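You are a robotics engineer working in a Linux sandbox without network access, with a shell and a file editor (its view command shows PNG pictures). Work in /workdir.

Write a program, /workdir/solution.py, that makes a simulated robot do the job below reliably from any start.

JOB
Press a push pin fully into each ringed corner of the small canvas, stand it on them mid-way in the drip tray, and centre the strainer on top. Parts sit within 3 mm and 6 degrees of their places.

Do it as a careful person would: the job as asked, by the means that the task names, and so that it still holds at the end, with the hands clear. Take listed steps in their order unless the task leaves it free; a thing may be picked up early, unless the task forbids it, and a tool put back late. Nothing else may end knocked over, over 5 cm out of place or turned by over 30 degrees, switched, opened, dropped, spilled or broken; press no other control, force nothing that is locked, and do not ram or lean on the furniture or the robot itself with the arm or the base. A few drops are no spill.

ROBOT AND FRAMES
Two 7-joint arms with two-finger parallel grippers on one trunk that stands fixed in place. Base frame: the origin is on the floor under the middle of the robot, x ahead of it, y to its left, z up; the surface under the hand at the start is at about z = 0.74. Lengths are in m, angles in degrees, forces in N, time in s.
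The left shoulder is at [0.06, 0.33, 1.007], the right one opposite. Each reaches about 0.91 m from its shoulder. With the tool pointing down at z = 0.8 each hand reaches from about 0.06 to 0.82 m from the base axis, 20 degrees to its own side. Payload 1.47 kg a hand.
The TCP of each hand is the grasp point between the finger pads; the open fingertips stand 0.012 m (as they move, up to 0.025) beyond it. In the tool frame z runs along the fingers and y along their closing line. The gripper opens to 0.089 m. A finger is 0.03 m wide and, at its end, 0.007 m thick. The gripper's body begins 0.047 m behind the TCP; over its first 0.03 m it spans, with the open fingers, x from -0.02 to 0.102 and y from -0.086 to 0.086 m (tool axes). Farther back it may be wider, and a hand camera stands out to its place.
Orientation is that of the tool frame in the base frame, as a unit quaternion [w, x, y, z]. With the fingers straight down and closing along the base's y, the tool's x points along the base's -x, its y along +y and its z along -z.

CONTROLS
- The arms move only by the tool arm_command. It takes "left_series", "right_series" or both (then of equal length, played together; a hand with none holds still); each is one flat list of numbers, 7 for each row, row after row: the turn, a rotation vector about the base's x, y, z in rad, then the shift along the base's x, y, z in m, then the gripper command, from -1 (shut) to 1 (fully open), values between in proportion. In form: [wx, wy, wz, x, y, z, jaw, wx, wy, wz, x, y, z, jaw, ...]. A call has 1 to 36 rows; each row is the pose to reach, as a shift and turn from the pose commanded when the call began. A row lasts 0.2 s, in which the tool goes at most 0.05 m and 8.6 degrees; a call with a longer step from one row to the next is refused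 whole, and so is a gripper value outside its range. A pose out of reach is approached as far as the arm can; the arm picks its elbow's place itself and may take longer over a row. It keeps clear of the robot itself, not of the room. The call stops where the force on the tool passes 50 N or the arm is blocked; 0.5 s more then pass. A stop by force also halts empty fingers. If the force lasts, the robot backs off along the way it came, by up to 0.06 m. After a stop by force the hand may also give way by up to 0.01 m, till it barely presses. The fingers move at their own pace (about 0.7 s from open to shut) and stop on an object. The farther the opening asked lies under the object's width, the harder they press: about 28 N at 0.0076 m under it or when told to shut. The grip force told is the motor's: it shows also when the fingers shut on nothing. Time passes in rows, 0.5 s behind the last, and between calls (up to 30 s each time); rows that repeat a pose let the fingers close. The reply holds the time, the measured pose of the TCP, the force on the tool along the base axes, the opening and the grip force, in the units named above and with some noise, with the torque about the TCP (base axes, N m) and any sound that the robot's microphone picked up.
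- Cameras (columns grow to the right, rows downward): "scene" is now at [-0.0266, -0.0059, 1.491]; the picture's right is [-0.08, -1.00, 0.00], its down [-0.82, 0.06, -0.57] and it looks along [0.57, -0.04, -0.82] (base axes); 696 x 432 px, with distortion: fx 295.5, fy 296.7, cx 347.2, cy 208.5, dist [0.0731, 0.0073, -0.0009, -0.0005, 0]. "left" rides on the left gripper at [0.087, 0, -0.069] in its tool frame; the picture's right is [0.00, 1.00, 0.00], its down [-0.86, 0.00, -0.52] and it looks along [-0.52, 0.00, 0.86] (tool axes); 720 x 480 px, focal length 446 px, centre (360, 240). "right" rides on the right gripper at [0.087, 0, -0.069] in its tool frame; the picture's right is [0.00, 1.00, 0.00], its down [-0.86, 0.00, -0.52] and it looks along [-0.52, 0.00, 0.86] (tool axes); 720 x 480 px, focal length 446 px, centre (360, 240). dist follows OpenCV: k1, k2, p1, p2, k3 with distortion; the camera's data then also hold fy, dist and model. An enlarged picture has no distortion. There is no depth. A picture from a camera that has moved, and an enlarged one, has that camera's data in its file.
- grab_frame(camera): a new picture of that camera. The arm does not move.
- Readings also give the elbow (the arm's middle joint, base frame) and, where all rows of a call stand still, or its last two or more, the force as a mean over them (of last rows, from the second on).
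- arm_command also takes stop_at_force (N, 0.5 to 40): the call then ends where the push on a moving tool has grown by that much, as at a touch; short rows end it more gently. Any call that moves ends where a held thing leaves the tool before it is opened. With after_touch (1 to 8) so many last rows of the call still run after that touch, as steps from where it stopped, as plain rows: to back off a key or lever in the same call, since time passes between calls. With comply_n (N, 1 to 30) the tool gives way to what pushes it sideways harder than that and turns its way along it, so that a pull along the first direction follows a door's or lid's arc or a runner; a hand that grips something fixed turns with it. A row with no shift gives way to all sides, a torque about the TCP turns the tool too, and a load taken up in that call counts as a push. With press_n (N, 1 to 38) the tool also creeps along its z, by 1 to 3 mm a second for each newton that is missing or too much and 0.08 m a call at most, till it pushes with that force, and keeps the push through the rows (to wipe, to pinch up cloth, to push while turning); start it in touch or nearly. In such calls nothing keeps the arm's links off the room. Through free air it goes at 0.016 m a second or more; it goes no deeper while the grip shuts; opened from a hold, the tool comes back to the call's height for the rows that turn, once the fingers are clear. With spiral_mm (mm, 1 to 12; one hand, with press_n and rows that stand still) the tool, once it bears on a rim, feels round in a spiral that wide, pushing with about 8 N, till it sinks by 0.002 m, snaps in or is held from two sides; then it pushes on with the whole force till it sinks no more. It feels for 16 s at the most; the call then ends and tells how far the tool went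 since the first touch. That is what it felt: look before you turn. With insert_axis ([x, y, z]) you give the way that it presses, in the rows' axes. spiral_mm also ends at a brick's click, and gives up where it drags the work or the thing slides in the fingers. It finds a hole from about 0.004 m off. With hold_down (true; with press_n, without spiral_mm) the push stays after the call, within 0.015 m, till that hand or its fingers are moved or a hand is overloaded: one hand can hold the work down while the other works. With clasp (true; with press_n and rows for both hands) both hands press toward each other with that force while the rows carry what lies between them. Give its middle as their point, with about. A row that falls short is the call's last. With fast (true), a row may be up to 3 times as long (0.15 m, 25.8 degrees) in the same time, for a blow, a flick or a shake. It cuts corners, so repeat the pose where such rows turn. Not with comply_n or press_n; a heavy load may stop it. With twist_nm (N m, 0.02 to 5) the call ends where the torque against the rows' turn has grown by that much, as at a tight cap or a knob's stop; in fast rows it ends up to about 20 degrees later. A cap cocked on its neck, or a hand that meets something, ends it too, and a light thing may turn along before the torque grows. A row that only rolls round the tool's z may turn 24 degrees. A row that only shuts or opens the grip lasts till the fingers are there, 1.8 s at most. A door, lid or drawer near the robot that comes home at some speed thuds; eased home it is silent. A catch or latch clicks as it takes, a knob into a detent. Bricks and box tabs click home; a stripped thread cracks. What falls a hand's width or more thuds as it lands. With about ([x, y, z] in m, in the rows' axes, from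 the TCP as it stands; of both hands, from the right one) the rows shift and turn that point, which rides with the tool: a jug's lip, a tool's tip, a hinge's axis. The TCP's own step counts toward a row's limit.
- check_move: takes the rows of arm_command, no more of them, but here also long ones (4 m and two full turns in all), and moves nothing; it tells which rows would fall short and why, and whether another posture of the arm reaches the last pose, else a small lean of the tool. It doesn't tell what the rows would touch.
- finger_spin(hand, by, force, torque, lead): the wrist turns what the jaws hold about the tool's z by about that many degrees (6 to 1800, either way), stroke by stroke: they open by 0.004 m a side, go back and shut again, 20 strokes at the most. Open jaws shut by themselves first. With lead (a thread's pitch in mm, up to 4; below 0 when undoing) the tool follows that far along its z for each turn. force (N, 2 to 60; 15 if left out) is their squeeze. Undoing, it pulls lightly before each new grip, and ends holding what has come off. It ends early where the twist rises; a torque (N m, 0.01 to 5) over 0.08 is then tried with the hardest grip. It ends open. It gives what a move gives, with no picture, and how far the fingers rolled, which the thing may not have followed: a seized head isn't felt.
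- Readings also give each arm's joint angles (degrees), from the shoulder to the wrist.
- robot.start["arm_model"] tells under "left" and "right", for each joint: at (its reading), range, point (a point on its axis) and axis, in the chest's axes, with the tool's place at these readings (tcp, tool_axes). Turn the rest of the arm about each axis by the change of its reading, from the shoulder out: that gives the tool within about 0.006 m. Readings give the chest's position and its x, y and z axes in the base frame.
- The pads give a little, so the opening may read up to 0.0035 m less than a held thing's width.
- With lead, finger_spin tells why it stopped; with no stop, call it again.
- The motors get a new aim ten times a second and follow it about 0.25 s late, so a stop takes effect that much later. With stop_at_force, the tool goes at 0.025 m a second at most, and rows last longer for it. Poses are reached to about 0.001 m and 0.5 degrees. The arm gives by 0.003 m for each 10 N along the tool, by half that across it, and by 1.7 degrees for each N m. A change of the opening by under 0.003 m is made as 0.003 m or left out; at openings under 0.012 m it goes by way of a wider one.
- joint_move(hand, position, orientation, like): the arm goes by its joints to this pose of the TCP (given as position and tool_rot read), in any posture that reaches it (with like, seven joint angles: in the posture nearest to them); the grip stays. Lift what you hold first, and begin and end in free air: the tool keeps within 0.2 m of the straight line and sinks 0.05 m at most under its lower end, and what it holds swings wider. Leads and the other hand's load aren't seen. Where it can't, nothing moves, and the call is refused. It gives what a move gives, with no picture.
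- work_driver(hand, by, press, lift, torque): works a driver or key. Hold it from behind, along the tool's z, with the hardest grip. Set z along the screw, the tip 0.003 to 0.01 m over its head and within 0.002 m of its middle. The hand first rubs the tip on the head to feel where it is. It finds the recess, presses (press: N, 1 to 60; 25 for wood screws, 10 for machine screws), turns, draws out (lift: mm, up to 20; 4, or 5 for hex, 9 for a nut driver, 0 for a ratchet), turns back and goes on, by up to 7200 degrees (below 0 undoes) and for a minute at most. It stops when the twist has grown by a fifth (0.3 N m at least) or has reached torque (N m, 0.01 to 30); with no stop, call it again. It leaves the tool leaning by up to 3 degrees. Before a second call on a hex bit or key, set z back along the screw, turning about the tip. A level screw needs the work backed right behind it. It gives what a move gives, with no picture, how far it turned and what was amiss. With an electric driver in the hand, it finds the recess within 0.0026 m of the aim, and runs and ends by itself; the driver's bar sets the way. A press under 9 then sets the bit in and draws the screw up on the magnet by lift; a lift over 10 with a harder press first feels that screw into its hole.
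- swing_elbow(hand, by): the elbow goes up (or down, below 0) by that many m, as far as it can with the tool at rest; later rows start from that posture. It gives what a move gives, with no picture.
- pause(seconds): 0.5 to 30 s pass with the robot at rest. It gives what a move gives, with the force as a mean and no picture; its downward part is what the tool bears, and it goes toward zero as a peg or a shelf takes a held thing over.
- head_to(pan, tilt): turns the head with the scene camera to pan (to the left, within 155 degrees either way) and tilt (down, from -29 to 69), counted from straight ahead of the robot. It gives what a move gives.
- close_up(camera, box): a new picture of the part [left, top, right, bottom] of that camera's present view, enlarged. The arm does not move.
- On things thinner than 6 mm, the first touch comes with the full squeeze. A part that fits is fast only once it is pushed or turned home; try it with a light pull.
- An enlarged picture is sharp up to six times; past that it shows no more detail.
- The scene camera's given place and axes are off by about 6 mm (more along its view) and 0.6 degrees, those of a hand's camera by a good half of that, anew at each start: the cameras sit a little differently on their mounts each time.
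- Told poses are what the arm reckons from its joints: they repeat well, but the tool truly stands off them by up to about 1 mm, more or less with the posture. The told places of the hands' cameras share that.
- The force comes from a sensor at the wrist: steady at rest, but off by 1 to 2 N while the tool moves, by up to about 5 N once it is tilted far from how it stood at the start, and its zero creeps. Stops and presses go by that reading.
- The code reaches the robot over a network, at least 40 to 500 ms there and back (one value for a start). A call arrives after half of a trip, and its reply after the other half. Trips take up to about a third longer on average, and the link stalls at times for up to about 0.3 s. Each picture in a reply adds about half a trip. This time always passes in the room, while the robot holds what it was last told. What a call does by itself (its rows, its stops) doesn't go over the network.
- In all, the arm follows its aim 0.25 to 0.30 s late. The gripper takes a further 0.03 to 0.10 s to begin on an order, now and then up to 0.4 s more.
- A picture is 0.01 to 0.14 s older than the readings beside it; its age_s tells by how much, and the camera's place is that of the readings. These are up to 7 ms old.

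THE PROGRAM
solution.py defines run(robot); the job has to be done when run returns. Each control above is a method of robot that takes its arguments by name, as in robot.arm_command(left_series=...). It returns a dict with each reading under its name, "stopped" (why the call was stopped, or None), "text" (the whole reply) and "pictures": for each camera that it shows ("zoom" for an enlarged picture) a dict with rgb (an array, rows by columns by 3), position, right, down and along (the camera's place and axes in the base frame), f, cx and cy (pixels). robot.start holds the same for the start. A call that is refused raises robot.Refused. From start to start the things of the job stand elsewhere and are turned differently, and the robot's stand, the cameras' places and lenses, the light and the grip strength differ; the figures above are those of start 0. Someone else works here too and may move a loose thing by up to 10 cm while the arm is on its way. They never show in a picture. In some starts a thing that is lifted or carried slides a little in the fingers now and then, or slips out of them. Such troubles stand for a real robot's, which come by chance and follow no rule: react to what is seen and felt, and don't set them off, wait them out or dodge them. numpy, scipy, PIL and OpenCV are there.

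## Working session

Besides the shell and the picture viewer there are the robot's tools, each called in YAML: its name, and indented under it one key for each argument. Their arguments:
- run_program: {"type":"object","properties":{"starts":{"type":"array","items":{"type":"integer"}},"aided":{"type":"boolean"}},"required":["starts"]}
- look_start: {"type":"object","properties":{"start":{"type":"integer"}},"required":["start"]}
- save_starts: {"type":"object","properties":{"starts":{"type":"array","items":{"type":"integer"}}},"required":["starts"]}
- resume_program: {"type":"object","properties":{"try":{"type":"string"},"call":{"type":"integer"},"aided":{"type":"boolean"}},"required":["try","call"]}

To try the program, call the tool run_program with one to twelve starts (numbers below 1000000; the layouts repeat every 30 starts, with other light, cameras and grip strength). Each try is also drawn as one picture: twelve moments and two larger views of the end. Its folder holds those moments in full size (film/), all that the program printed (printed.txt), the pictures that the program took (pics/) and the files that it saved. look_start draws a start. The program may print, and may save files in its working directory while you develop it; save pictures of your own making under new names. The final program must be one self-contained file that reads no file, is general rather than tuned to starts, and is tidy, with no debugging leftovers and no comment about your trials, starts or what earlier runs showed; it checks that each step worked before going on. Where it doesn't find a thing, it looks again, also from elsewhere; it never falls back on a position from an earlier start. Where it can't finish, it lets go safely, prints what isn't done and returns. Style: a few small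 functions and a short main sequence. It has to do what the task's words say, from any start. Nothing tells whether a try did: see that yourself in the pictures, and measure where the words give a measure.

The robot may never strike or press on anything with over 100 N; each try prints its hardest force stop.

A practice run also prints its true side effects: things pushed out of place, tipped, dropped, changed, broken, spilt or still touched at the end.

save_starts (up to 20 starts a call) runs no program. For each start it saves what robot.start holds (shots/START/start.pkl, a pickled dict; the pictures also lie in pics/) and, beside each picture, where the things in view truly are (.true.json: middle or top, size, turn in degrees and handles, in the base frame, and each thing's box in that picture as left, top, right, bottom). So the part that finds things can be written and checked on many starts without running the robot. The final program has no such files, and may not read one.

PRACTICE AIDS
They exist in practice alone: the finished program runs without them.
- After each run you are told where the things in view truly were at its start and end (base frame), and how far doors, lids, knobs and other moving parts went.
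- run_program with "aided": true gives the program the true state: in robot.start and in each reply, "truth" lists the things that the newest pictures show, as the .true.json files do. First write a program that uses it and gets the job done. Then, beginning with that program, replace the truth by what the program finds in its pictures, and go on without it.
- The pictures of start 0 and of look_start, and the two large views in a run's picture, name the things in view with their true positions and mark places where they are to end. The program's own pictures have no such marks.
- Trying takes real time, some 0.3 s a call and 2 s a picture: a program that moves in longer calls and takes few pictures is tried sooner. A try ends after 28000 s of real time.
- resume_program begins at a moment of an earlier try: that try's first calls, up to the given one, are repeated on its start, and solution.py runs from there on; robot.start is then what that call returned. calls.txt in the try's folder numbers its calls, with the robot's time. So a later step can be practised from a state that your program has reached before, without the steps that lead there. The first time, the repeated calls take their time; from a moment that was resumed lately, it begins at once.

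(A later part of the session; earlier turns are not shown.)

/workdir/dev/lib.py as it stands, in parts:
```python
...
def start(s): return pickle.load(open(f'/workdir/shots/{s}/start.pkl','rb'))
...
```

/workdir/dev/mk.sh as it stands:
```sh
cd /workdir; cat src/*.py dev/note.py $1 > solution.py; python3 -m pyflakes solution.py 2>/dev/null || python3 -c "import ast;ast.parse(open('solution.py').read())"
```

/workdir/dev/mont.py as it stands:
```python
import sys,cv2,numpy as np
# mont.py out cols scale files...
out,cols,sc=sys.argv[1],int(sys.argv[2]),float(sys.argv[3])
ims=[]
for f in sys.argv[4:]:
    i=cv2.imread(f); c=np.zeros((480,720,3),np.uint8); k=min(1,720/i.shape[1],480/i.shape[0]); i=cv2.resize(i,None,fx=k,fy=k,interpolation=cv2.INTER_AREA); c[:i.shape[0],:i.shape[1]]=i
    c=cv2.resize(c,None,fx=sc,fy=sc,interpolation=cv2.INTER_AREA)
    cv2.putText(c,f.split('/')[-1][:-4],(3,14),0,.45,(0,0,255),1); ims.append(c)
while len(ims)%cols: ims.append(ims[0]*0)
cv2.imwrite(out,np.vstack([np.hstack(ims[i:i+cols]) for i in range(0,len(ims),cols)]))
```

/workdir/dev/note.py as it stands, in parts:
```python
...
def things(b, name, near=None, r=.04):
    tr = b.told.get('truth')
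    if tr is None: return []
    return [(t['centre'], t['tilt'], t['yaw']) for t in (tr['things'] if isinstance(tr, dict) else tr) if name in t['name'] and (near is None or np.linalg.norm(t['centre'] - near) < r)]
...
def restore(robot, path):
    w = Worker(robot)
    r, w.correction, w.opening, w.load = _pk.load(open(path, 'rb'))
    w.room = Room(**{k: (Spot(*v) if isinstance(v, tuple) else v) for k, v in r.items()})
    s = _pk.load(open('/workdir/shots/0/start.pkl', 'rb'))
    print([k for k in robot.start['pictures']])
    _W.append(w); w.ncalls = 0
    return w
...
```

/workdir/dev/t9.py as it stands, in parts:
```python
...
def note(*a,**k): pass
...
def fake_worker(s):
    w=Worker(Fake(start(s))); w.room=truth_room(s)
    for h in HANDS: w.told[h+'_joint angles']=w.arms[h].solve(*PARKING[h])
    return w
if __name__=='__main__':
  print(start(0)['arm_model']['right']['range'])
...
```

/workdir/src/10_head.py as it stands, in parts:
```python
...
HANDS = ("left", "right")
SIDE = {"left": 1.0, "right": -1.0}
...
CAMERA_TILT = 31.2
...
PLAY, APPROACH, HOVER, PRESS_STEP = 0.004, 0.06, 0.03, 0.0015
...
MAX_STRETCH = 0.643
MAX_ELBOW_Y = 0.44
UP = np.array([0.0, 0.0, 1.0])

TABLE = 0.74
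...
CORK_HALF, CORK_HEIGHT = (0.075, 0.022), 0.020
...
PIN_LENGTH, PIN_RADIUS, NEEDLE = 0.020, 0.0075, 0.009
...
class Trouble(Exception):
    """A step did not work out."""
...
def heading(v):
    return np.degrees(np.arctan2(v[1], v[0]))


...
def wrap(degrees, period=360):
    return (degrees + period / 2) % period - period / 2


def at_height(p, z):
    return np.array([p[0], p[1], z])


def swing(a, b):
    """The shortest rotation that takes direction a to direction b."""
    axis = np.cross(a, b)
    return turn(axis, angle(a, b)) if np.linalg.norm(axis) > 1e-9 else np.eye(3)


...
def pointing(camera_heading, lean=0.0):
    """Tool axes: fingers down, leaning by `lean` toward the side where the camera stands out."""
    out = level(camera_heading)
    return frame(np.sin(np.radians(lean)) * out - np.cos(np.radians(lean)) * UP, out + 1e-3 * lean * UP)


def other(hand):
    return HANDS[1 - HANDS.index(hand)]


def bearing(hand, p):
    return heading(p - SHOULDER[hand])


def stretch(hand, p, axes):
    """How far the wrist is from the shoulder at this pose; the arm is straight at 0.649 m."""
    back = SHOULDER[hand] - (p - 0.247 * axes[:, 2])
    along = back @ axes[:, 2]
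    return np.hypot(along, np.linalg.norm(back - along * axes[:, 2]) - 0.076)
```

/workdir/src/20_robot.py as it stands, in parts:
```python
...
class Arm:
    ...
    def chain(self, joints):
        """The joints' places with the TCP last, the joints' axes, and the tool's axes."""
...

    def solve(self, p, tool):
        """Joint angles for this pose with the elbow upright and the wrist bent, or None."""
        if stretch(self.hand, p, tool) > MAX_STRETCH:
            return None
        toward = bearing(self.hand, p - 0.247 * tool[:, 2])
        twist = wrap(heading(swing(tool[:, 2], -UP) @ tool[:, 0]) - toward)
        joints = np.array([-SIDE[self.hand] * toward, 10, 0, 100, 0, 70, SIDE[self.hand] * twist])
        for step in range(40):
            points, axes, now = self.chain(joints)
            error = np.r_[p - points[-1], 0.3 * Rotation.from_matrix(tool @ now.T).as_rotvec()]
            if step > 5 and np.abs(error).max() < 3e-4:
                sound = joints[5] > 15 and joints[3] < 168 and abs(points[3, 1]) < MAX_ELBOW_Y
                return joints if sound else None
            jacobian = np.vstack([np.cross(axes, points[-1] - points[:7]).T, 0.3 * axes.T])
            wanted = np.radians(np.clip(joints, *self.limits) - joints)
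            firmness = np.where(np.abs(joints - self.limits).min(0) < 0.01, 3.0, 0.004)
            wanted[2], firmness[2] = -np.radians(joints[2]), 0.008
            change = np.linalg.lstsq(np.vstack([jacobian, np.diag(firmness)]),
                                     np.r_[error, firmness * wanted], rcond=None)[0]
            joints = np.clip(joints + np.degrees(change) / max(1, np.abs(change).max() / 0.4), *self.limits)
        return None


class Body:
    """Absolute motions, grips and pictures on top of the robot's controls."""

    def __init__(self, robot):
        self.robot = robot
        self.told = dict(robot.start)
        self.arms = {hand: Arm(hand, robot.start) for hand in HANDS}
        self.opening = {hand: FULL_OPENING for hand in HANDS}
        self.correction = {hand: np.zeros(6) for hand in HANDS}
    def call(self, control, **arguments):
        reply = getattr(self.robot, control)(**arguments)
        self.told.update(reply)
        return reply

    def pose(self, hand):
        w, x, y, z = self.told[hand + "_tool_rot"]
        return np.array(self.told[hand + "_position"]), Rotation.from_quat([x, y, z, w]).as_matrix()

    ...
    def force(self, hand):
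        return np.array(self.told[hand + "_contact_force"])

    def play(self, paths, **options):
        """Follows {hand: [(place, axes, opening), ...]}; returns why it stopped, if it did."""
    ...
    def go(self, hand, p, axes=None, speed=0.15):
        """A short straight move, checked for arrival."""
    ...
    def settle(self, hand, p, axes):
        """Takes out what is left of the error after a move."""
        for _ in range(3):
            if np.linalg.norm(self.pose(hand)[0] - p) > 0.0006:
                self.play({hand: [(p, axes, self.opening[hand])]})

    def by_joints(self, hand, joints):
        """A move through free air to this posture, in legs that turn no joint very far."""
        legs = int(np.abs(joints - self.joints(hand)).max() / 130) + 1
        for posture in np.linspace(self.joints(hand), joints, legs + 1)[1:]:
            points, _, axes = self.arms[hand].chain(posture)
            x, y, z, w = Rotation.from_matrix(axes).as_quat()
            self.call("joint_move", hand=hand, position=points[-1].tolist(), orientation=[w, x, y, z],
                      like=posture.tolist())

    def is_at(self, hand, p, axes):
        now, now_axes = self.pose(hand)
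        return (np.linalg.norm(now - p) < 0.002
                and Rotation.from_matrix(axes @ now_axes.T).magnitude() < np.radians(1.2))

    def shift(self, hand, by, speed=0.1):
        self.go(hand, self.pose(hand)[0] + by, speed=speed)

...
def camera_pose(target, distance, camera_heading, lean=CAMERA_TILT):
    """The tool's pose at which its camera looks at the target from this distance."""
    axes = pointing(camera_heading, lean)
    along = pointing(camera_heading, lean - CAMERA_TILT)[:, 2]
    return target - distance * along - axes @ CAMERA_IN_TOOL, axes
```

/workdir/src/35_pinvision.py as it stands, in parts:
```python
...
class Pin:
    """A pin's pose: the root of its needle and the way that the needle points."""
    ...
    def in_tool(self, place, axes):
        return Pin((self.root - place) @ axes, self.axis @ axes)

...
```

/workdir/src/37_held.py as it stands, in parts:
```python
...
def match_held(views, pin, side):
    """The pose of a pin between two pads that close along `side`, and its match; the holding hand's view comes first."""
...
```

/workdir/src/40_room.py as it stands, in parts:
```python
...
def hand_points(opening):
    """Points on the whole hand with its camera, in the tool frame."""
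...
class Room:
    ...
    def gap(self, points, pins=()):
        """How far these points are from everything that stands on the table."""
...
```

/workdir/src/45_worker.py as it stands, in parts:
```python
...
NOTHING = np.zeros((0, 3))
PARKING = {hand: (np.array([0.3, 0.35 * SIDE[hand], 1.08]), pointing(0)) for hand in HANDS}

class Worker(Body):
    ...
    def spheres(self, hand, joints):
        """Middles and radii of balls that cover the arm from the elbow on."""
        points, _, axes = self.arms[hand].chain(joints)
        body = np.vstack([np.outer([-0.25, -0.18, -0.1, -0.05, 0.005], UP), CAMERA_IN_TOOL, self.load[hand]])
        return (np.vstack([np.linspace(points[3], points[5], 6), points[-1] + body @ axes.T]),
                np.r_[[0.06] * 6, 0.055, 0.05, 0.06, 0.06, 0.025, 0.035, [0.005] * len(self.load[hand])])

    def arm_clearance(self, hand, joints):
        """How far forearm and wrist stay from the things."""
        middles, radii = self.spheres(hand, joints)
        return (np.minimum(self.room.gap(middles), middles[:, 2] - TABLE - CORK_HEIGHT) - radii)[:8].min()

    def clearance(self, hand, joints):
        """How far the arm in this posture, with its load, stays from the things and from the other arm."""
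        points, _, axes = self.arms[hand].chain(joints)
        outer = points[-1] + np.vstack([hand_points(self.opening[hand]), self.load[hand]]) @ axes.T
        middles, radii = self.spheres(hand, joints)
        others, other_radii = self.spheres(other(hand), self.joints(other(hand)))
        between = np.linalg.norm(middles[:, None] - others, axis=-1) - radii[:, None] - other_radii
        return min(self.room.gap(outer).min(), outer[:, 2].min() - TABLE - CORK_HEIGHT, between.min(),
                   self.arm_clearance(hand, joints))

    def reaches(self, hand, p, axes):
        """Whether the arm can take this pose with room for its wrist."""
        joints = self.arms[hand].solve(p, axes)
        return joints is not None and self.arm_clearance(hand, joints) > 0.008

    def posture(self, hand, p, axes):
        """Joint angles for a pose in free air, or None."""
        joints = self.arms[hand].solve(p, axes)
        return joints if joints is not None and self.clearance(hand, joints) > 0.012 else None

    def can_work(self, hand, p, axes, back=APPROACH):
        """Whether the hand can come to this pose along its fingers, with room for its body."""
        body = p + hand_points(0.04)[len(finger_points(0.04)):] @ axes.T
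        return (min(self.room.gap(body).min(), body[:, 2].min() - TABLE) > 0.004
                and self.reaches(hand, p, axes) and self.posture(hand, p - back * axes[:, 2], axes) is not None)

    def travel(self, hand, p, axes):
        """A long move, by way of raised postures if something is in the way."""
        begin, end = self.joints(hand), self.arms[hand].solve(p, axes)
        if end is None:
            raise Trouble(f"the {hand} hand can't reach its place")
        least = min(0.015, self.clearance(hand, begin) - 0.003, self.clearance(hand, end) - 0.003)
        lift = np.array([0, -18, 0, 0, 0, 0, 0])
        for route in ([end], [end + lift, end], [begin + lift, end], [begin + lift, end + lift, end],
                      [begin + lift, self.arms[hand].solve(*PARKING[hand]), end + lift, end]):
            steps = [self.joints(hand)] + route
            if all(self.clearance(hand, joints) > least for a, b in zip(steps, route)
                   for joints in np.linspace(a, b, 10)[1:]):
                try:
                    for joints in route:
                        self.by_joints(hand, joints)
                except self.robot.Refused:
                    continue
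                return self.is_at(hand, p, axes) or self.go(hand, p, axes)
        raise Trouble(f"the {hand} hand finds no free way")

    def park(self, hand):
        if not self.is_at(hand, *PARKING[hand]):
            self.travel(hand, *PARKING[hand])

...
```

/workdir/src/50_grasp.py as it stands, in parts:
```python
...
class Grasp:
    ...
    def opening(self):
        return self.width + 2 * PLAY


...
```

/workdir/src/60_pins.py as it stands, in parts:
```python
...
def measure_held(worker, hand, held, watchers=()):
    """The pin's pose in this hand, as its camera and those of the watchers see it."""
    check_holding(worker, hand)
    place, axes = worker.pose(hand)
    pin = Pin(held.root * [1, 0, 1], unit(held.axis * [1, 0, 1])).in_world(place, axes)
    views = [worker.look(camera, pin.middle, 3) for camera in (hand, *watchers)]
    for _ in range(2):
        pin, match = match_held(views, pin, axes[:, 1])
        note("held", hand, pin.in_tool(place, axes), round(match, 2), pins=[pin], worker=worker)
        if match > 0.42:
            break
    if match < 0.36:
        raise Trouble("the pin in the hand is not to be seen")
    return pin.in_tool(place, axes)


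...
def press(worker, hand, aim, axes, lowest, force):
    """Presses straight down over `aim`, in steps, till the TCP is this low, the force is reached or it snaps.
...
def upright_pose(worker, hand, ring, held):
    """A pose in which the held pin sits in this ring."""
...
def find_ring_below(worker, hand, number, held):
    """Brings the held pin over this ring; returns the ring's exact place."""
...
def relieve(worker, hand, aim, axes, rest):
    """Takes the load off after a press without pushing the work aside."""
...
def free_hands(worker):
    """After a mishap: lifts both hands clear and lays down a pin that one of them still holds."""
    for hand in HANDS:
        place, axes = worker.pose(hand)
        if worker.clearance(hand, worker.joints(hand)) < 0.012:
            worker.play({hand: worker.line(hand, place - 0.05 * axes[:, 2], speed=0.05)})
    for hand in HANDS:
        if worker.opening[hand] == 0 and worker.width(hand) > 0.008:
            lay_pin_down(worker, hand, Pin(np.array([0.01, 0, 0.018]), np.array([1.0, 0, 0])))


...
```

View /workdir/dev/m.png

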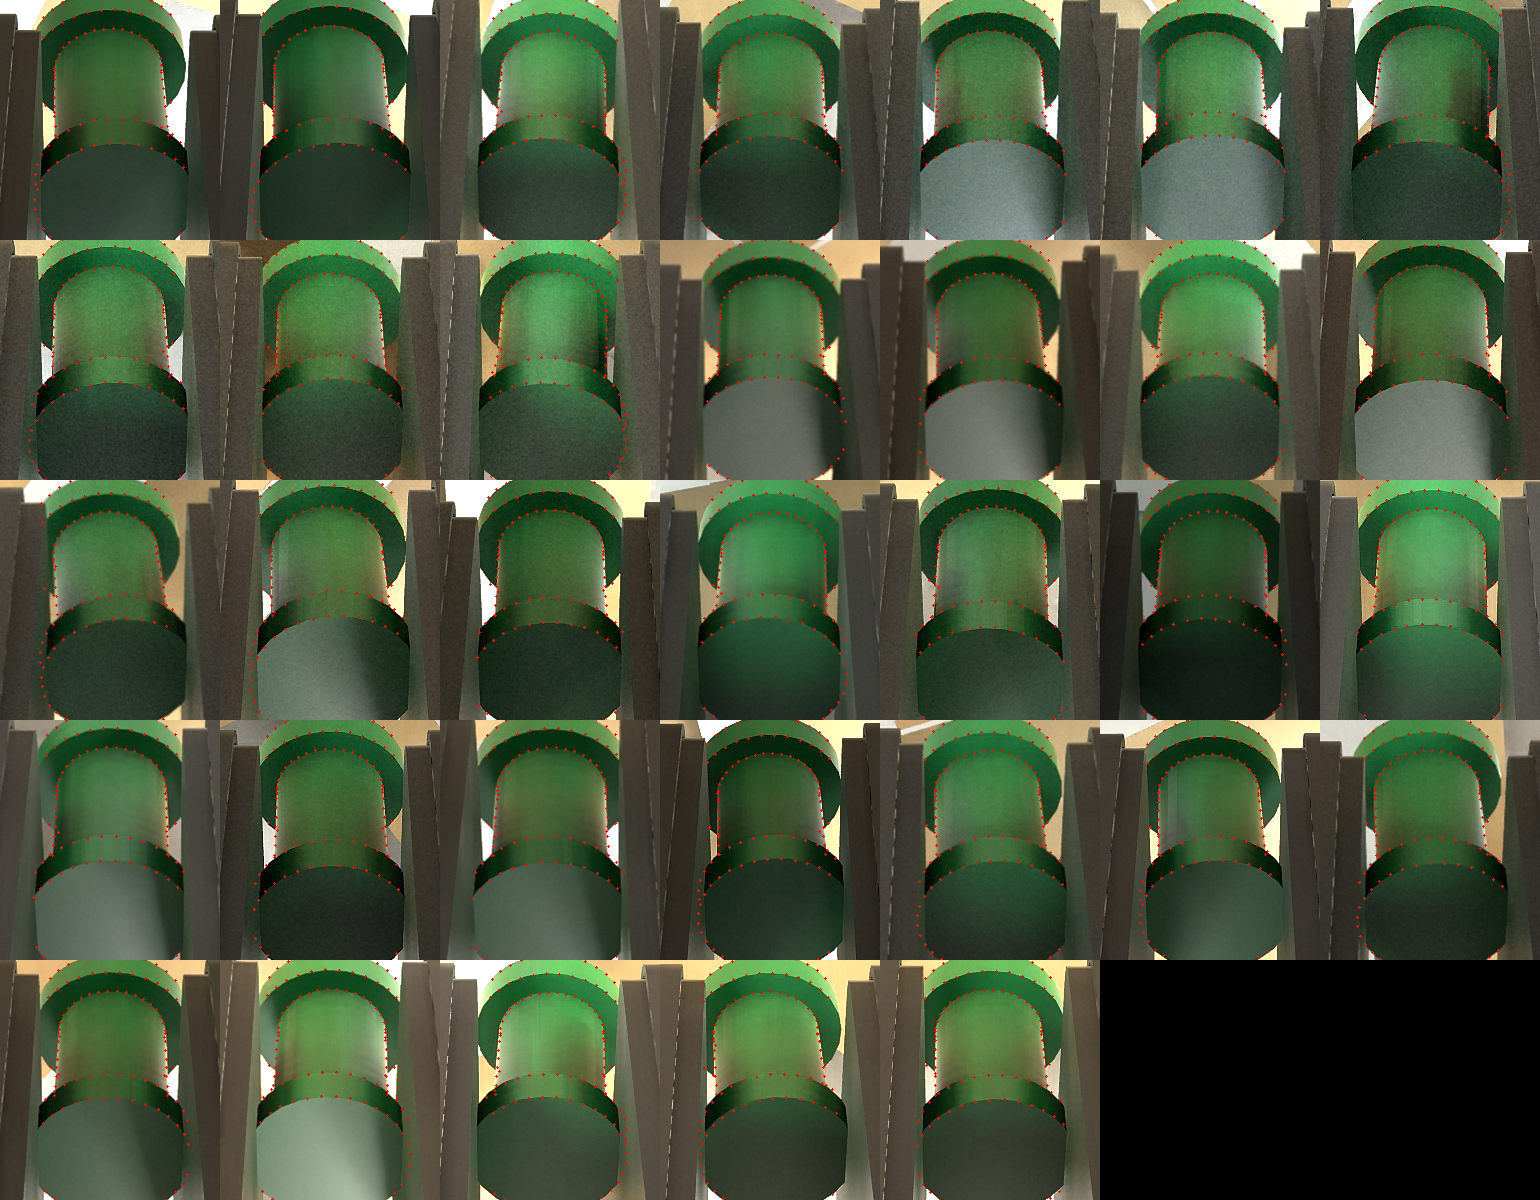

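```bash
cd /workdir; python3 - <<'EOF'
import re
def sub(f,a,b,c=1):
    s=open(f).read(); assert a in s,(f,a); open(f,'w').write(s.replace(a,b,c))
sub('src/10_head.py','MAX_ELBOW_Y = 0.44\n','# The table may stand against a wall on the left, with little room for the arm.\nWALL_Y, MAX_ELBOW_Y, ARM_BULK = 0.5, 0.352, 0.125\n')
s=open('src/20_robot.py').read()
i=s.index('    def solve(self'); j=s.index('class Body')
s=s[:i]+'''    def pose(self, joints):
        points, _, tool = self.chain(joints)
        return points[-1], tool

    def solve(self, p, tool):
        """Joint angles for this pose with the wrist bent and the elbow as upright as the wall allows, or None."""
        if stretch(self.hand, p, tool) > MAX_STRETCH:
            return None
        toward = bearing(self.hand, p - 0.247 * tool[:, 2])
        twist = wrap(heading(swing(tool[:, 2], -UP) @ tool[:, 0]) - toward)
        joints, tuck = np.array([-SIDE[self.hand] * toward, 10, 0, 100, 0, 70, SIDE[self.hand] * twist]), 0.0
        for step in range(50):
            points, axes, now = self.chain(joints)
            error = np.r_[p - points[-1], 0.3 * Rotation.from_matrix(tool @ now.T).as_rotvec()]
            if step > 5 and np.abs(error).max() < 3e-4:
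                if points[3, 1] < MAX_ELBOW_Y + 0.003:
                    return joints if joints[5] > 15 and joints[3] < 168 else None
                tuck = 1.0
            wanted = np.radians(np.clip(joints, *self.limits) - joints)
            firmness = np.where(np.abs(joints - self.limits).min(0) < 0.01, 3.0, 0.004)
            wanted[2], firmness[2] = -np.radians(joints[2]), 0.008 * (1 - tuck)
            effects = np.vstack([np.cross(axes, points[-1] - points[:7]).T, 0.3 * axes.T, np.diag(firmness),
                                 tuck * np.cross(axes, points[3] - points[:7])[:, 1] * (np.arange(7) < 3)])
            change = np.linalg.lstsq(effects, np.r_[error, firmness * wanted, tuck * (MAX_ELBOW_Y - points[3, 1])],
                                     rcond=None)[0]
            joints = np.clip(joints + np.degrees(change) / max(1, np.abs(change).max() / 0.4), *self.limits)
        return None


'''+s[j:]
i=s.index('    def by_joints'); j=s.index('    def is_at')
s=s[:i]+'''    def by_joints(self, hand, joints):
        """A move through free air to this posture, in legs that turn no joint very far."""
        arm, legs = self.arms[hand], int(np.abs(joints - self.joints(hand)).max() / 130) + 1
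        for posture in np.linspace(self.joints(hand), joints, legs + 1)[1:]:
            p, axes = arm.pose(posture)
            x, y, z, w = Rotation.from_matrix(axes).as_quat()
            try:
                stopped = self.call("joint_move", hand=hand, position=p.tolist(), orientation=[w, x, y, z],
                                    like=posture.tolist())["stopped"]
            except self.robot.Refused:
                steps = np.linspace(self.joints(hand), posture, int(np.abs(posture - self.joints(hand)).sum() / 2.5) + 3)
                stopped = self.play({hand: [(*arm.pose(step), self.opening[hand]) for step in steps[1:]]})
            if stopped:
                raise Trouble(f"the {hand} arm was held up on its way ({stopped})")

'''+s[j:]
open('src/20_robot.py','w').write(s)

s=open('src/45_worker.py').read()
i=s.index('    def arm_clearance'); j=s.index('    def can_work')
s=s[:i]+'''    def arm_clearance(self, hand, joints):
        """How far forearm and wrist stay from the things and from the wall."""
        middles, radii = (part[:8] for part in self.spheres(hand, joints))
        return np.array([(np.minimum(self.room.gap(middles), middles[:, 2] - TABLE - CORK_HEIGHT) - radii).min(),
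                         WALL_Y - ARM_BULK - middles[:7, 1].max()])

    def clearances(self, hand, joints):
        """How far the arm in this posture, with its load, stays from the things, the wall and the other arm."""
        p, axes = self.arms[hand].pose(joints)
        outer = p + np.vstack([hand_points(self.opening[hand]), self.load[hand]]) @ axes.T
        middles, radii = self.spheres(hand, joints)
        others, other_radii = self.spheres(other(hand), self.joints(other(hand)))
        between = np.linalg.norm(middles[:, None] - others, axis=-1) - radii[:, None] - other_radii
        return np.r_[min(self.room.gap(outer).min(), outer[:, 2].min() - TABLE - CORK_HEIGHT),
                     WALL_Y - 0.02 - outer[:, 1].max(), between.min(), self.arm_clearance(hand, joints)]

    def reaches(self, hand, p, axes):
        """Whether the arm can take this pose with room for its wrist."""
        joints = self.arms[hand].solve(p, axes)
        return joints is not None and self.arm_clearance(hand, joints).min() > 0.008

    def is_free(self, hand, p, axes):
        """Whether the arm can take this pose in free air."""
        joints = self.arms[hand].solve(p, axes)
        return joints is not None and self.clearances(hand, joints).min() > 0.012

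'''+s[j:]
i=s.index('    def travel'); j=s.index('    def park')
s=s[:i]+'''    def routes(self, hand, begin, end):
        """Yields ways between two postures: straight, raised, with the shoulder turning first or last, or round."""
        lift, parked = np.array([0, -18, 0, 0, 0, 0, 0]), self.arms[hand].solve(*PARKING[hand])
        turning = np.array([1, 0, 1, 0, 0, 0, 0], bool)
        yield [end]
        for middle in ([], [np.where(turning, end, begin)], [np.where(turning, begin, end)], [parked]):
            for rise, fall in ((0, 0), (0, 1), (1, 0), (1, 1), (0.5, 0.5)):
                yield [begin + rise * lift] * (rise > 0) + middle + [end + fall * lift] * (fall > 0) + [end]

    def travel(self, hand, p, axes):
        """A long move that keeps clear of everything."""
        begin, end = self.joints(hand), self.arms[hand].solve(p, axes)
        if end is None:
            raise Trouble(f"the {hand} hand can't reach its place")
        least = np.minimum(np.minimum(self.clearances(hand, begin), self.clearances(hand, end)) - 0.003, LEEWAY)
        for route in self.routes(hand, begin, end):
            if all((self.clearances(hand, joints) > least).all() for a, b in zip([begin] + route, route)
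                   for joints in np.linspace(a, b, 10)[1:]):
                for joints in route:
                    self.by_joints(hand, joints)
                return self.is_at(hand, p, axes) or self.go(hand, p, axes)
        raise Trouble(f"the {hand} hand finds no free way")

'''+s[j:]
s=s.replace('PARKING = {hand: (np.array([0.3, 0.35 * SIDE[hand], 1.08]), pointing(0)) for hand in HANDS}',
 'PARKING = {hand: (np.array([0.36, 0.33 * SIDE[hand], 1.1]), pointing(0)) for hand in HANDS}\nLEEWAY = np.array([0.015, 0.015, 0.015, 0.015, 0.006])')
open('src/45_worker.py','w').write(s)
import glob
for f in glob.glob('src/*.py'):
    s=open(f).read()
    s=re.sub(r'\.posture\((.*?)\) is not None',r'.is_free(\1)',s)
    s=s.replace('worker.clearance(hand, worker.joints(hand)) <','worker.clearances(hand, worker.joints(hand))[0] <')
    open(f,'w').write(s)
EOF
grep -n "posture(\|is_free\|clearance(" src/*.py | cut -c1-170; sed -i 's/^if __name__/if __name__/' dev/t9.py; time python3 dev/t9.py
```

```text
src/45_worker.py:25:    def arm_clearance(self, hand, joints):
src/45_worker.py:39:                     WALL_Y - 0.02 - outer[:, 1].max(), between.min(), self.arm_clearance(hand, joints)]
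src/45_worker.py:44:        return joints is not None and self.arm_clearance(hand, joints).min() > 0.008
src/45_worker.py:46:    def is_free(self, hand, p, axes):
src/45_worker.py:55:                and self.reaches(hand, p, axes) and self.is_free(hand, p - back * axes[:, 2], axes))
src/45_worker.py:92:            if self.is_free(hand, *pose):
src/60_pins.py:125:        if all(worker.is_free(hand, p - back * tool[:, 2], tool)
src/70_canvas.py:54:            and worker.is_free(hand, path[0][0] + 0.05 * UP, axes))
src/70_canvas.py:70:                worker.is_free(hand, *back_off(holding(canvas, hold), back))
[[-175.0, 175.0], [-116.0, 118.0], [-175.0, 175.0], [-3.0, 181.0], [-175.0, 175.0], [-95.0, 178.0], [-175.0, 175.0]]
0 left -64.0 [0.416 0.024 0.88 ] ('right', np.float64(225.0), 39, np.float64(-1.0)) [ 21.  32.   0. 114. 127.  23. -55.] [ 20.   5.   0. 125.  53.  63. 149.] [ 32.  -5.  -0. 152. 101.  27. -42.] 0.2
1 left -89.0 [0.387  0.0285 0.88  ] ('right', np.float64(270.0), 39, np.float64(-1.0)) [ 26.  46.   0.  91.  76.  46. -32.] [ 21.   1.   1. 130.  54.  61. 150.] [ 34. -10.  -0. 157. 104.  25. -43.] 0.3
2 left -105.0 [ 0.476 -0.091  0.88 ] ('right', np.float64(270.0), 39, np.float64(-1.0)) [ 13.  58.   0.  71.  63.  58. -26.] [  3.  12.   0. 115.  45.  75. 142.] [ 41.  14.   0. 130. 103.  20. -34.] 0.2
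3 left -90.0 [ 0.378 -0.007  0.88 ] ('right', np.float64(180.0), 43, np.float64(1.0)) [ 49.  37.  -0. 105. -86.  33.  34.] [ 23. -17.  -0. 150.  63.  47. -22.] [ 29.  -1.  -0. 148.  81.  39. -41.] 0.2
4 left -128.0 [0.409 0.011 0.88 ] ('right', np.float64(135.0), 43, np.float64(1.0)) [ 45.  53.  -0.  77. -54.  64.  31.] [ 24. -10.  -0. 143.  64.  46. -23.] [ 23.   2.  -0. 144.  76.  42. -40.] 0.2
5 left -105.0 [0.415 0.    0.88 ] ('right', np.float64(270.0), 39, np.float64(-1.0)) [ 19.  51.   0.  83.  69.  51. -30.] [ 17.   4.   0. 126.  51.  65. 148.] [ 36.  -3.  -0. 150. 105.  24. -42.] 0.2
6 left -123.0 [ 0.433 -0.04   0.88 ] ('right', np.float64(225.0), 39, np.float64(-1.0)) [ 12.  29.   0. 120. 118.  28. -54.] [ 11.   5.   0. 124.  49.  69. 145.] [ 40.   4.  -0. 142. 107.  22. -40.] 0.2
7 left -88.0 [ 0.477 -0.026  0.88 ] ('right', np.float64(270.0), 39, np.float64(-1.0)) [ 18.  61.   0.  66.  64.  56. -22.] [ 11.  13.   0. 114.  48.  70. 147.] [ 33.   8.   0. 137.  98.  25. -37.] 0.2
8 left -94.0 [ 0.363 -0.077  0.88 ] ('right', np.float64(270.0), 39, np.float64(1.0)) [ -35.   70.   63.  106.  -13.   25. -169.] [  9. -24.  -0. 155.  57.  57. -27.] [ 41.   3.  -0. 143.  90.  32. -39.] 0.1
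9 left -87.0 [ 0.502 -0.023  0.88 ] ('right', np.float64(180.0), 43, np.float64(1.0)) [ 42.  48.  -0.  88. -80.  29.  20.] [ 14.   4.   0. 127.  58.  54. -25.] [ 22.  17.   0. 125.  71.  44. -34.] 0.2
10 left -72.0 [ 0.386 -0.087  0.88 ] ('right', np.float64(270.0), 39, np.float64(1.0)) [ -35.   70.   63.  106.  -13.   25. -169.] [  7. -19.  -0. 151.  56.  58. -29.] [ 40.   7.   0. 139.  87.  33. -37.] 0.1
11 left -84.0 [0.381  0.0115 0.88  ] ('right', np.float64(270.0), 39, np.float64(-1.0)) [ 24.  36.   0. 108.  81.  46. -42.] [ 20.  -2.   0. 133.  53.  62. 148.] [ 38.  -9.  -0. 156. 108.  23. -44.] 0.4
12 left -91.0 [ 0.411 -0.023  0.88 ] ('right', np.float64(180.0), 43, np.float64(1.0)) [ 41.  37.  -0. 105. -93.  28.  34.] [ 18. -12.  -0. 144.  61.  50. -25.] [ 29.   5.  -0. 141.  79.  39. -39.] 0.2
13 left -92.0 [ 0.398 -0.054  0.88 ] ('right', np.float64(270.0), 39, np.float64(1.0)) [ -35.   70.   63.  106.  -13.   25. -169.] [ 13. -16.  -0. 148.  59.  54. -26.] [ 34.   5.   0. 140.  83.  36. -38.] 0.1
14 left -61.0 [ 0.407 -0.064  0.88 ] ('right', np.float64(135.0), 43, np.float64(1.0)) [ 39.  44.  -0.  92. -60.  57.  35.] [ 11. -14.  -0. 146.  58.  55. -28.] [ 35.   7.   0. 138.  83.  36. -37.] 0.2
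15 left -129.0 [0.444 0.057 0.88 ] ('right', np.float64(225.0), 39, np.float64(-1.0)) [ 21.  32.   0. 114. 127.  23. -55.] [ 22.  12.   0. 117.  53.  62. 152.] [ 23.  -3.  -0. 151.  93.  31. -40.] 0.2
16 left -75.0 [ 0.431 -0.025  0.88 ] ('right', np.float64(270.0), 39, np.float64(-1.0)) [ 19.  51.   0.  83.  69.  51. -30.] [ 13.   5.   0. 124.  49.  67. 146.] [ 38.   2.  -0. 144. 106.  23. -41.] 0.2
17 left -89.0 [0.438 0.    0.88 ] ('right', np.float64(180.0), 43, np.float64(1.0)) [ 45.  42.  -0.  98. -84.  31.  28.] [ 20.  -5.   0. 138.  62.  49. -24.] [ 23.   7.   0. 138.  75.  42. -39.] 0.2
18 left -133.0 [ 0.373 -0.049  0.88 ] ('right', np.float64(270.0), 39, np.float64(1.0)) [ -35.   70.   63.  106.  -13.   25. -169.] [ 15. -21.  -0. 153.  59.  52. -25.] [ 36.   2.  -0. 145.  86.  35. -39.] 0.1
19 left -79.0 [ 0.476 -0.043  0.88 ] ('right', np.float64(180.0), 43, np.float64(1.0)) [ 42.  48.  -0.  88. -80.  29.  20.] [ 12.  -1.   0. 133.  58.  55. -27.] [ 26.  15.   0. 128.  74.  41. -35.] 0.2
20 left -134.0 [ 0.429 -0.027  0.88 ] ('right', np.float64(135.0), 43, np.float64(1.0)) [ 39.  44.  -0.  92. -60.  57.  35.] [ 16.  -8.  -0. 141.  60.  51. -25.] [ 28.   7.   0. 138.  78.  40. -38.] 0.2
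21 left -109.0 [0.424 0.034 0.88 ] ('right', np.float64(225.0), 39, np.float64(-1.0)) [ 21.  32.   0. 114. 127.  23. -55.] [ 20.   7.   1. 123.  53.  63. 150.] [ 29.  -5.  -0. 152.  98.  28. -41.] 0.2
22 left -105.0 [ 0.383 -0.022  0.88 ] ('right', np.float64(180.0), 43, np.float64(1.0)) [ 49.  37.  -0. 106. -86.  33.  34.] [ 20. -17.  -0. 150.  62.  49. -24.] [ 31.   1.  -0. 146.  82.  38. -40.] 0.2
23 left -98.0 [ 0.467 -0.046  0.88 ] ('right', np.float64(270.0), 39, np.float64(-1.0)) [ 13.  58.   0.  71.  63.  58. -26.] [  9.  11.   0. 117.  47.  71. 145.] [ 37.   8.   0. 137. 102.  23. -37.] 0.2
24 left -49.0 [ 0.407 -0.042  0.88 ] ('right', np.float64(225.0), 39, np.float64(-1.0)) [ 12.  29.   0. 120. 118.  28. -54.] [ 11.   1.   0. 130.  49.  68. 144.] [ 43.   1.  -0. 145. 112.  20. -43.] 0.2
25 left -96.0 [ 0.39  -0.024  0.88 ] ('right', np.float64(270.0), 39, np.float64(-1.0)) [ 22.  43.   0.  96.  75.  48. -36.] [ 15.  -2.   0. 133.  51.  66. 146.] [ 42.  -3.  -0. 150. 112.  21. -44.] 0.2
26 left -93.0 [ 0.365 -0.018  0.88 ] ('right', np.float64(270.0), 39, np.float64(-1.0)) [ 22.  43.   0.  96.  75.  48. -36.] [ 17.  -6.   0. 137.  52.  64. 146.] [ 45.  -7.  -0. 154. 116.  20. -46.] 0.2
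27 left -49.0 [ 0.466 -0.015  0.88 ] ('right', np.float64(135.0), 43, np.float64(1.0)) [ 39.  44.  -0.  92. -60.  57.  35.] [ 16.  -1.   0. 134.  60.  51. -25.] [ 23.  12.   0. 132.  74.  43. -37.] 0.2
28 left -93.0 [ 0.464 -0.014  0.88 ] ('right', np.float64(270.0), 39, np.float64(-1.0)) [ 18.  61.   0.  66.  64.  56. -22.] [ 13.  11.   0. 117.  49.  68. 147.] [ 33.   5.  -0. 141.  99.  26. -38.] 0.2
29 left -68.0 [ 0.483 -0.036  0.88 ] ('right', np.float64(225.0), 39, np.float64(-1.0)) [ 11.  38.   0. 105. 107.  27. -42.] [ 10.  14.   0. 113.  47.  71. 146.] [ 34.   9.   0. 135.  98.  25. -36.] 0.2
real	0m6.242s
user	0m6.329s
sys	0m0.080s
```

```bash
cd /workdir; python3 - <<'EOF'
def sub(f,a,b,c=1):
    s=open(f).read(); assert a in s,(f,a); open(f,'w').write(s.replace(a,b,c))
sub('src/20_robot.py',"return joints if joints[5] > 15 and joints[3] < 168 else None","return joints if abs(joints[2]) < 45 and joints[3] < 168 and joints[5] > 15 else None")
sub('src/60_pins.py','''    for _ in range(2):
        pin, match = match_held(views, pin, axes[:, 1])
        note("held", hand, pin.in_tool(place, axes), round(match, 2), pins=[pin], worker=worker)
        if match > 0.42:
            break
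    if match < 0.36:
        raise Trouble("the pin in the hand is not to be seen")
    return pin.in_tool(place, axes)''','''    fits = [match_held(views, pin, axes[:, 1])]
    if fits[0][1] < 0.45:
        fits.append(match_held(views, fits[0][0], axes[:, 1]))
    pin, match = max(fits, key=lambda fit: fit[1])
    note("held", hand, pin.in_tool(place, axes), round(match, 2), pins=[pin], worker=worker)
    if match < 0.36:
        raise Trouble("the pin in the hand is not to be seen")
    return pin.in_tool(place, axes)''')
EOF
cat > dev/t14.py <<'EOF'
exec(open('/workdir/dev/t9.py').read().split("if __name__")[0])
w=fake_worker(2)
print({h:w.joints(h).round() for h in HANDS})
for t,d in (((.45,.16),.48),((.68,.08),.48),((.55,.05),.48),((.31,.02),.36),((.31,.02),.28),((.36,-.08),.48),((.3,.25),.22),((.3,.25),.48),((.45,.25),.22)):
    t=np.array([*t,TABLE]); o=[]
    for lean in (5,CAMERA_TILT,45,60):
        for off in (0,30,-30,90,-90):
            pose=camera_pose(t,d,bearing('left',t)+off,lean); q=w.arms['left'].solve(*pose)
            o.append('  .' if q is None else (f'{q[2]:3.0f}' if w.is_free('left',*pose) else '  x'))
        o.append('|')
    print(t[:2],d,' '.join(o))
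EOF
python3 dev/t14.py; python3 dev/t9.py | grep "^\(8\|10\|13\|18\) "; grep -n "" runs/021_start7/calls.txt | sed -n 66,80p
cat > dev/f4.py <<'EOF'
def run(robot):
    w = restore(robot, '/workdir/runs/021_start7/ready.pkl')
    s = _pk.load(open('/workdir/shots/7/start.pkl', 'rb'))
    robot.start['pictures'] = {**s['pictures'], **robot.start['pictures']}
    hand = 'right'; w.opening[hand] = 0.0; w.opening['left'] = 0.03
    held = Pin(np.array([0, 0, .035]), UP)
    for off in ([.004, 0, 0], [0, .003, 0], [-.002, 0, 0], [0, -.0015, 0], [0, 0, 0]):
        ring = find_ring_below(w, hand, 0, held)
        held = measure_held(w, hand, held)
        place, axes = upright_pose(w, hand, ring + off, held)
        w.go(hand, place + (NEEDLE + 0.003) * UP, axes, speed=0.05)
        w.settle(hand, place + (NEEDLE + 0.003) * UP, axes)
        rest = w.force(hand)[2]; tr = []
        for k in range(12):
            h = w.pose(hand)[0][2]
            press(w, hand, place, axes, h - 0.00001, 100) if False else w.play({hand: [(at_height(place, h - 0.001), axes, 0.0)] * 2})
            tr.append((round(1e3 * (w.pose(hand)[0][2] - place[2]), 1), round(w.force(hand)[2] - rest, 1)))
            if tr[-1][1] > 10: break
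        note(off, tr, w.force(hand), things(w, 'white canvas'))
        relieve(w, hand, place, axes, rest)
        w.go(hand, place + (HOVER + 0.035) * UP, axes)
EOF
sh dev/mk.sh dev/f4.py
```

```text
{'left': array([  0., -34.,   0., 126.,  -0.,  88.,   0.]), 'right': array([ -0., -34.,  -0., 126.,  -0.,  88.,  -0.])}
[0.45 0.16] 0.48  -0  -0   0  -0   0 |   9  16   0   0  -0 |  11  32   x  -0   x |   . -36   x  -0   . |
[0.68 0.08] 0.48   .   .   .   .   . |  -0  -0   0   .   . |   0  -0   0   .   . |   .   0   x   .   . |
[0.55 0.05] 0.48   .   .   .   0  -0 |   0  -0   0  -0   0 |  15  21   0  -0   0 |   .  44   x   .   . |
[0.31 0.02] 0.36  -0  -0   0  -0   0 |  35  45  20  -0   0 |   .   .  10  -0   0 |   .   .   .  -0   0 |
[0.31 0.02] 0.28  -0  -0   0  -0   0 |  42   .  21  -0   0 |   .   .   .  -0   0 |   .   .   .  -0   0 |
[ 0.36 -0.08] 0.48  -0  -0   x   0  -0 |  23  22   8  -0   0 |  32   .  11   x   0 |   . -38   0   x   0 |
[0.3  0.25] 0.22   .   .   .   7   7 |   .   .   .  14   x |   .   .   .  -0   x |   .   .   .  -0   x |
[0.3  0.25] 0.48   0  -0   5   x  18 |   4  17   x  24   x |  -3   .   x   0   x |   x -19   x  -0   . |
[0.45 0.25] 0.22   0  -0   0  -0   0 |   .   0   x  -0   x |   .   0   x  -0   x |   .   .   .  -0   x |
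8 left -94.0 [ 0.3847 -0.0577  0.88  ] ('right', np.float64(270.0), 39, np.float64(-1.0)) [ 16.  41.   0. 100.  73.  51. -39.] [ 10.  -4.   0. 135.  48.  69. 143.] [ 47.   0.  -0. 146. 118.  18. -46.] 0.3
10 left -72.0 [ 0.386 -0.087  0.88 ] ('right', np.float64(270.0), 39, np.float64(-1.0)) [ 16.  41.   0. 100.  73.  51. -39.] [ 14. -33.  -0. 165.  70.  42. 133.] [ 45.   6.  -0. 139. 118.  22. -75.] 0.2
13 left -92.0 [ 0.398 -0.054  0.88 ] ('right', np.float64(270.0), 39, np.float64(-1.0)) [ 16.  41.   0. 100.  73.  51. -39.] [ 10.  -1.   0. 132.  48.  69. 144.] [ 45.   1.  -0. 145. 115.  19. -44.] 0.2
18 left -133.0 [ 0.373 -0.049  0.88 ] ('right', np.float64(270.0), 39, np.float64(-1.0)) [ 16.  41.   0. 100.  73.  51. -39.] [ 11.  -6.   0. 137.  49.  67. 144.] [ 48.  -2.  -0. 148. 119.  18. -47.] 0.2
66:66 122.6 s arm_command
67:67 124.0 s arm_command
68:68 125.3 s arm_command
69:69 127.9 s joint_move
70:70 131.2 s joint_move
71:71 132.4 s arm_command
72:72 132.6 s close_up
73:73 133.0 s close_up
74:74 135.3 s arm_command
75:75 136.4 s arm_command
76:76 137.6 s arm_command
77:77 138.8 s arm_command
78:78 140.0 s arm_command
79:79 141.1 s arm_command
80:80 142.3 s arm_command
```

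resume_program:
  try: "021_start7"
  call: 70
  aided: true

```text
start 7: the program crashed; ended at 211 s after 67 calls; force stops 0; side effects: push pin is still touched; picture: runs/022_start7/film.png
truly, at the start (base frame, m): small white canvas middle [0.477, -0.026, 0.748], turned 2.0 degrees; pouring strainer middle [0.644, -0.068, 0.757], turned -174.0 degrees; large push pin middle [0.561, 0.032, 0.747], turned -43.0 degrees; large push pin middle [0.661, 0.138, 0.751], turned 108.0 degrees; large push pin middle [0.667, -0.14, 0.747], turned 100.0 degrees; large push pin middle [0.673, 0.07, 0.751], turned 109.0 degrees; cork block middle [0.485, 0.147, 0.75], turned 0.0 degrees; canvas leaflet middle [0.602, 0.408, 0.873], turned 5.0 degrees; drip tray middle [0.705, 0.102, 0.747], turned 0.0 degrees
truly, at the end (base frame, m): small white canvas middle [0.547, 0.039, 0.758], turned -1.0 degrees; pouring strainer middle [0.644, -0.068, 0.757], turned -174.0 degrees; large push pin middle [0.591, 0.029, 0.747], turned -162.0 degrees; large push pin middle [0.661, 0.138, 0.751], turned 108.0 degrees; large push pin middle [0.667, -0.14, 0.747], turned 100.0 degrees; large push pin middle [0.524, 0.044, 1.108], turned 71.0 degrees; canvas leaflet middle [0.602, 0.408, 0.873], turned 5.0 degrees; cork block middle [0.485, 0.147, 0.75], turned 0.0 degrees; drip tray middle [0.705, 0.102, 0.747], turned 0.0 degrees
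[]
Traceback (most recent call last):
  File "solution.py", line 1886, in run
    ring = find_ring_below(w, hand, 0, held)
  File "solution.py", line 1345, in find_ring_below
    room.canvas = same_way_round(worker.locate(CANVAS, room.canvas.place, hand), room.canvas)
                                 ~~~~~~~~~~~~~^^^^^^^^^^^^^^^^^^^^^^^^^^^^^^^^^
  File "solution.py", line 987, in locate
    raise Trouble(f"the {shape.name} is not to be seen")
<run_path>.Trouble: the canvas is not to be seen
```

```bash
cd /workdir; cat runs/022_start7/log.txt | cut -c1-330
```

```text
[4 133s r77] held right Pin([-0.3 -0.6 35.7],[-0.01  0.03  1.  ]) 0.65 err [-0.2  0.5  0.6] dtilt 0.6
[19 153s r94] [0.004, 0, 0] [(11.2, -0.1), (10.0, 0.0), (9.0, 0.2), (8.1, 0.5), (8.1, 2.3), (8.1, 3.8), (7.9, 5.6), (7.9, 6.3), (7.9, 7.0), (7.9, 8.7), (7.9, 9.6), (7.8, 11.0)] [ 0.6  0.1 11.1] [([0.477, -0.026, 0.748], 0, 2.0)]
[27 160s r104] held right Pin([-0.3 -0.1 36.1],[-0.01  0.02  1.  ]) 0.64 err [0.1 0.7 0.4] dtilt 0.4
[41 179s r119] [0, 0.003, 0] [(10.9, -0.2), (10.1, -0.2), (8.6, -0.2), (8.0, 0.1), (7.2, 0.4), (7.3, 2.3), (6.9, 2.7), (6.8, 4.7), (5.9, 4.0), (5.4, 3.7), (5.2, 5.4), (4.8, 6.7)] [-0.7 -0.8  7.2] [([0.477, -0.024, 0.748], 0, 3.0)]
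[67 211s r153] TROUBLE the canvas is not to be seen
```

View /workdir/runs/022_start7/film.png

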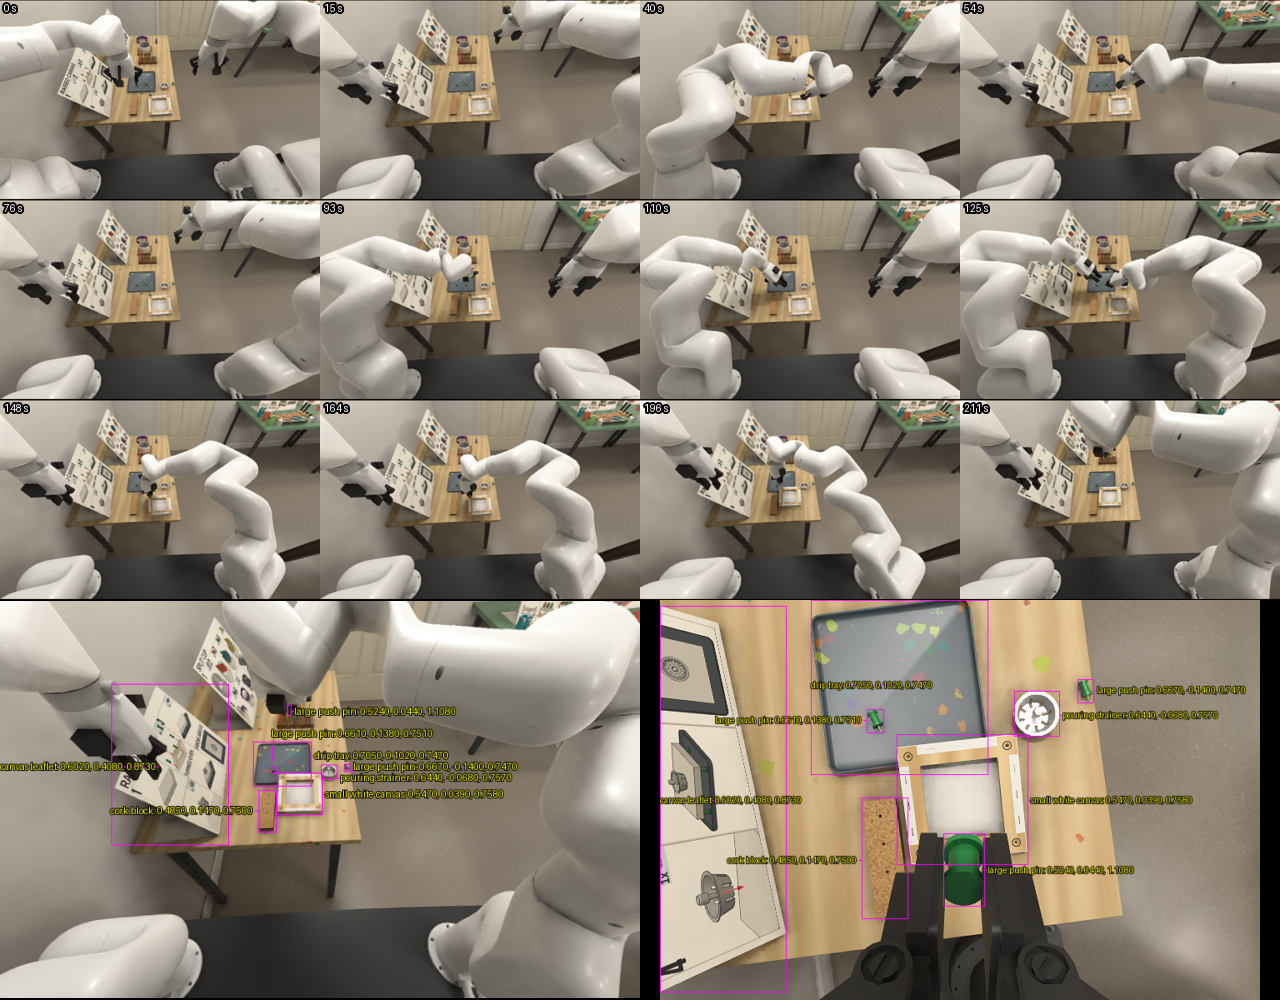

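```bash
cd /workdir; ls runs/022_start7/pics/*.png | tail -9; python3 dev/mont.py dev/m.png 3 0.55 $(ls runs/022_start7/pics/*.png | tail -6) ; sed -n 108,140p runs/022_start7/calls.txt | tr '\n' ';'
```

```text
runs/022_start7/pics/142_zoom.png
runs/022_start7/pics/146_right.png
runs/022_start7/pics/148_right.png
runs/022_start7/pics/150_right.png
runs/022_start7/pics/154_zoom.png
runs/022_start7/pics/157_right.png
runs/022_start7/pics/159_right.png
runs/022_start7/pics/161_right.png
runs/022_start7/pics/164_right.png
108 175.1 s arm_command;109 176.3 s arm_command;110 177.4 s arm_command;111 178.6 s arm_command;112 179.6 s arm_command;113 180.6 s arm_command;114 181.7 s arm_command;115 182.8 s joint_move;116 183.9 s arm_command;117 184.2 s close_up;118 185.5 s arm_command;119 186.7 s joint_move;120 188.8 s joint_move;121 189.1 s grab_frame;122 191.0 s joint_move;123 191.2 s grab_frame;124 193.1 s joint_move;125 193.3 s grab_frame;126 196.2 s joint_move;127 197.5 s arm_command;128 197.8 s close_up;129 199.1 s arm_command;130 201.6 s joint_move;131 201.8 s grab_frame;132 203.6 s joint_move;133 203.8 s grab_frame;134 206.5 s joint_move;135 206.7 s grab_frame;136 210.7 s joint_move;137 210.9 s grab_frame;
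```

View /workdir/dev/m.png

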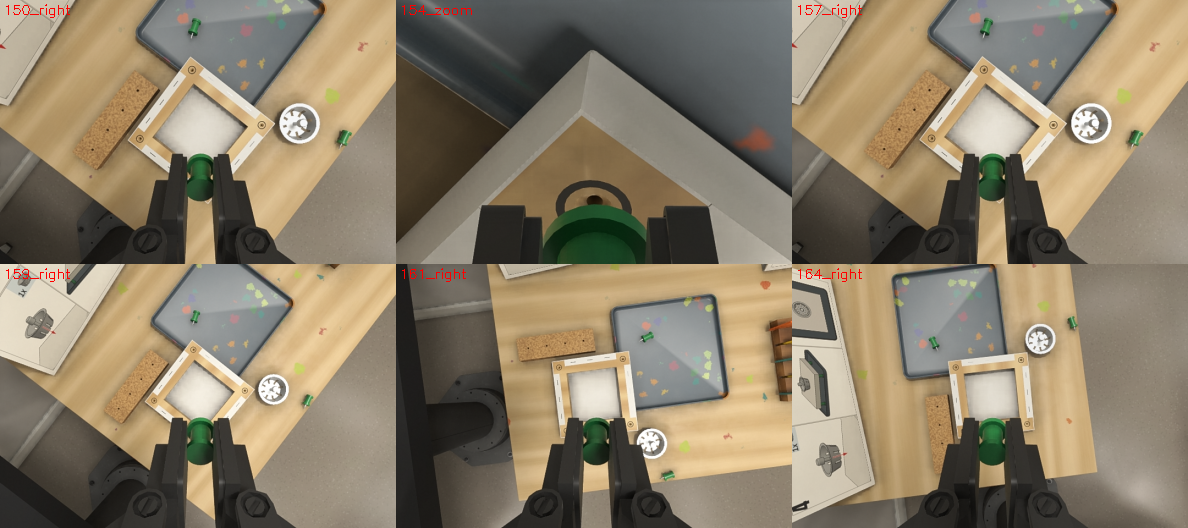

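```bash
cd /workdir; ls runs/022_start7/pics/*.png | tail -13 | head -7; python3 dev/mont.py dev/m.png 3 0.55 $(ls runs/022_start7/pics/*.png | tail -12 | head -6)
```

```text
runs/022_start7/pics/092_zoom.png
runs/022_start7/pics/093_zoom.png
runs/022_start7/pics/118_zoom.png
runs/022_start7/pics/119_zoom.png
runs/022_start7/pics/142_zoom.png
runs/022_start7/pics/146_right.png
runs/022_start7/pics/148_right.png
```

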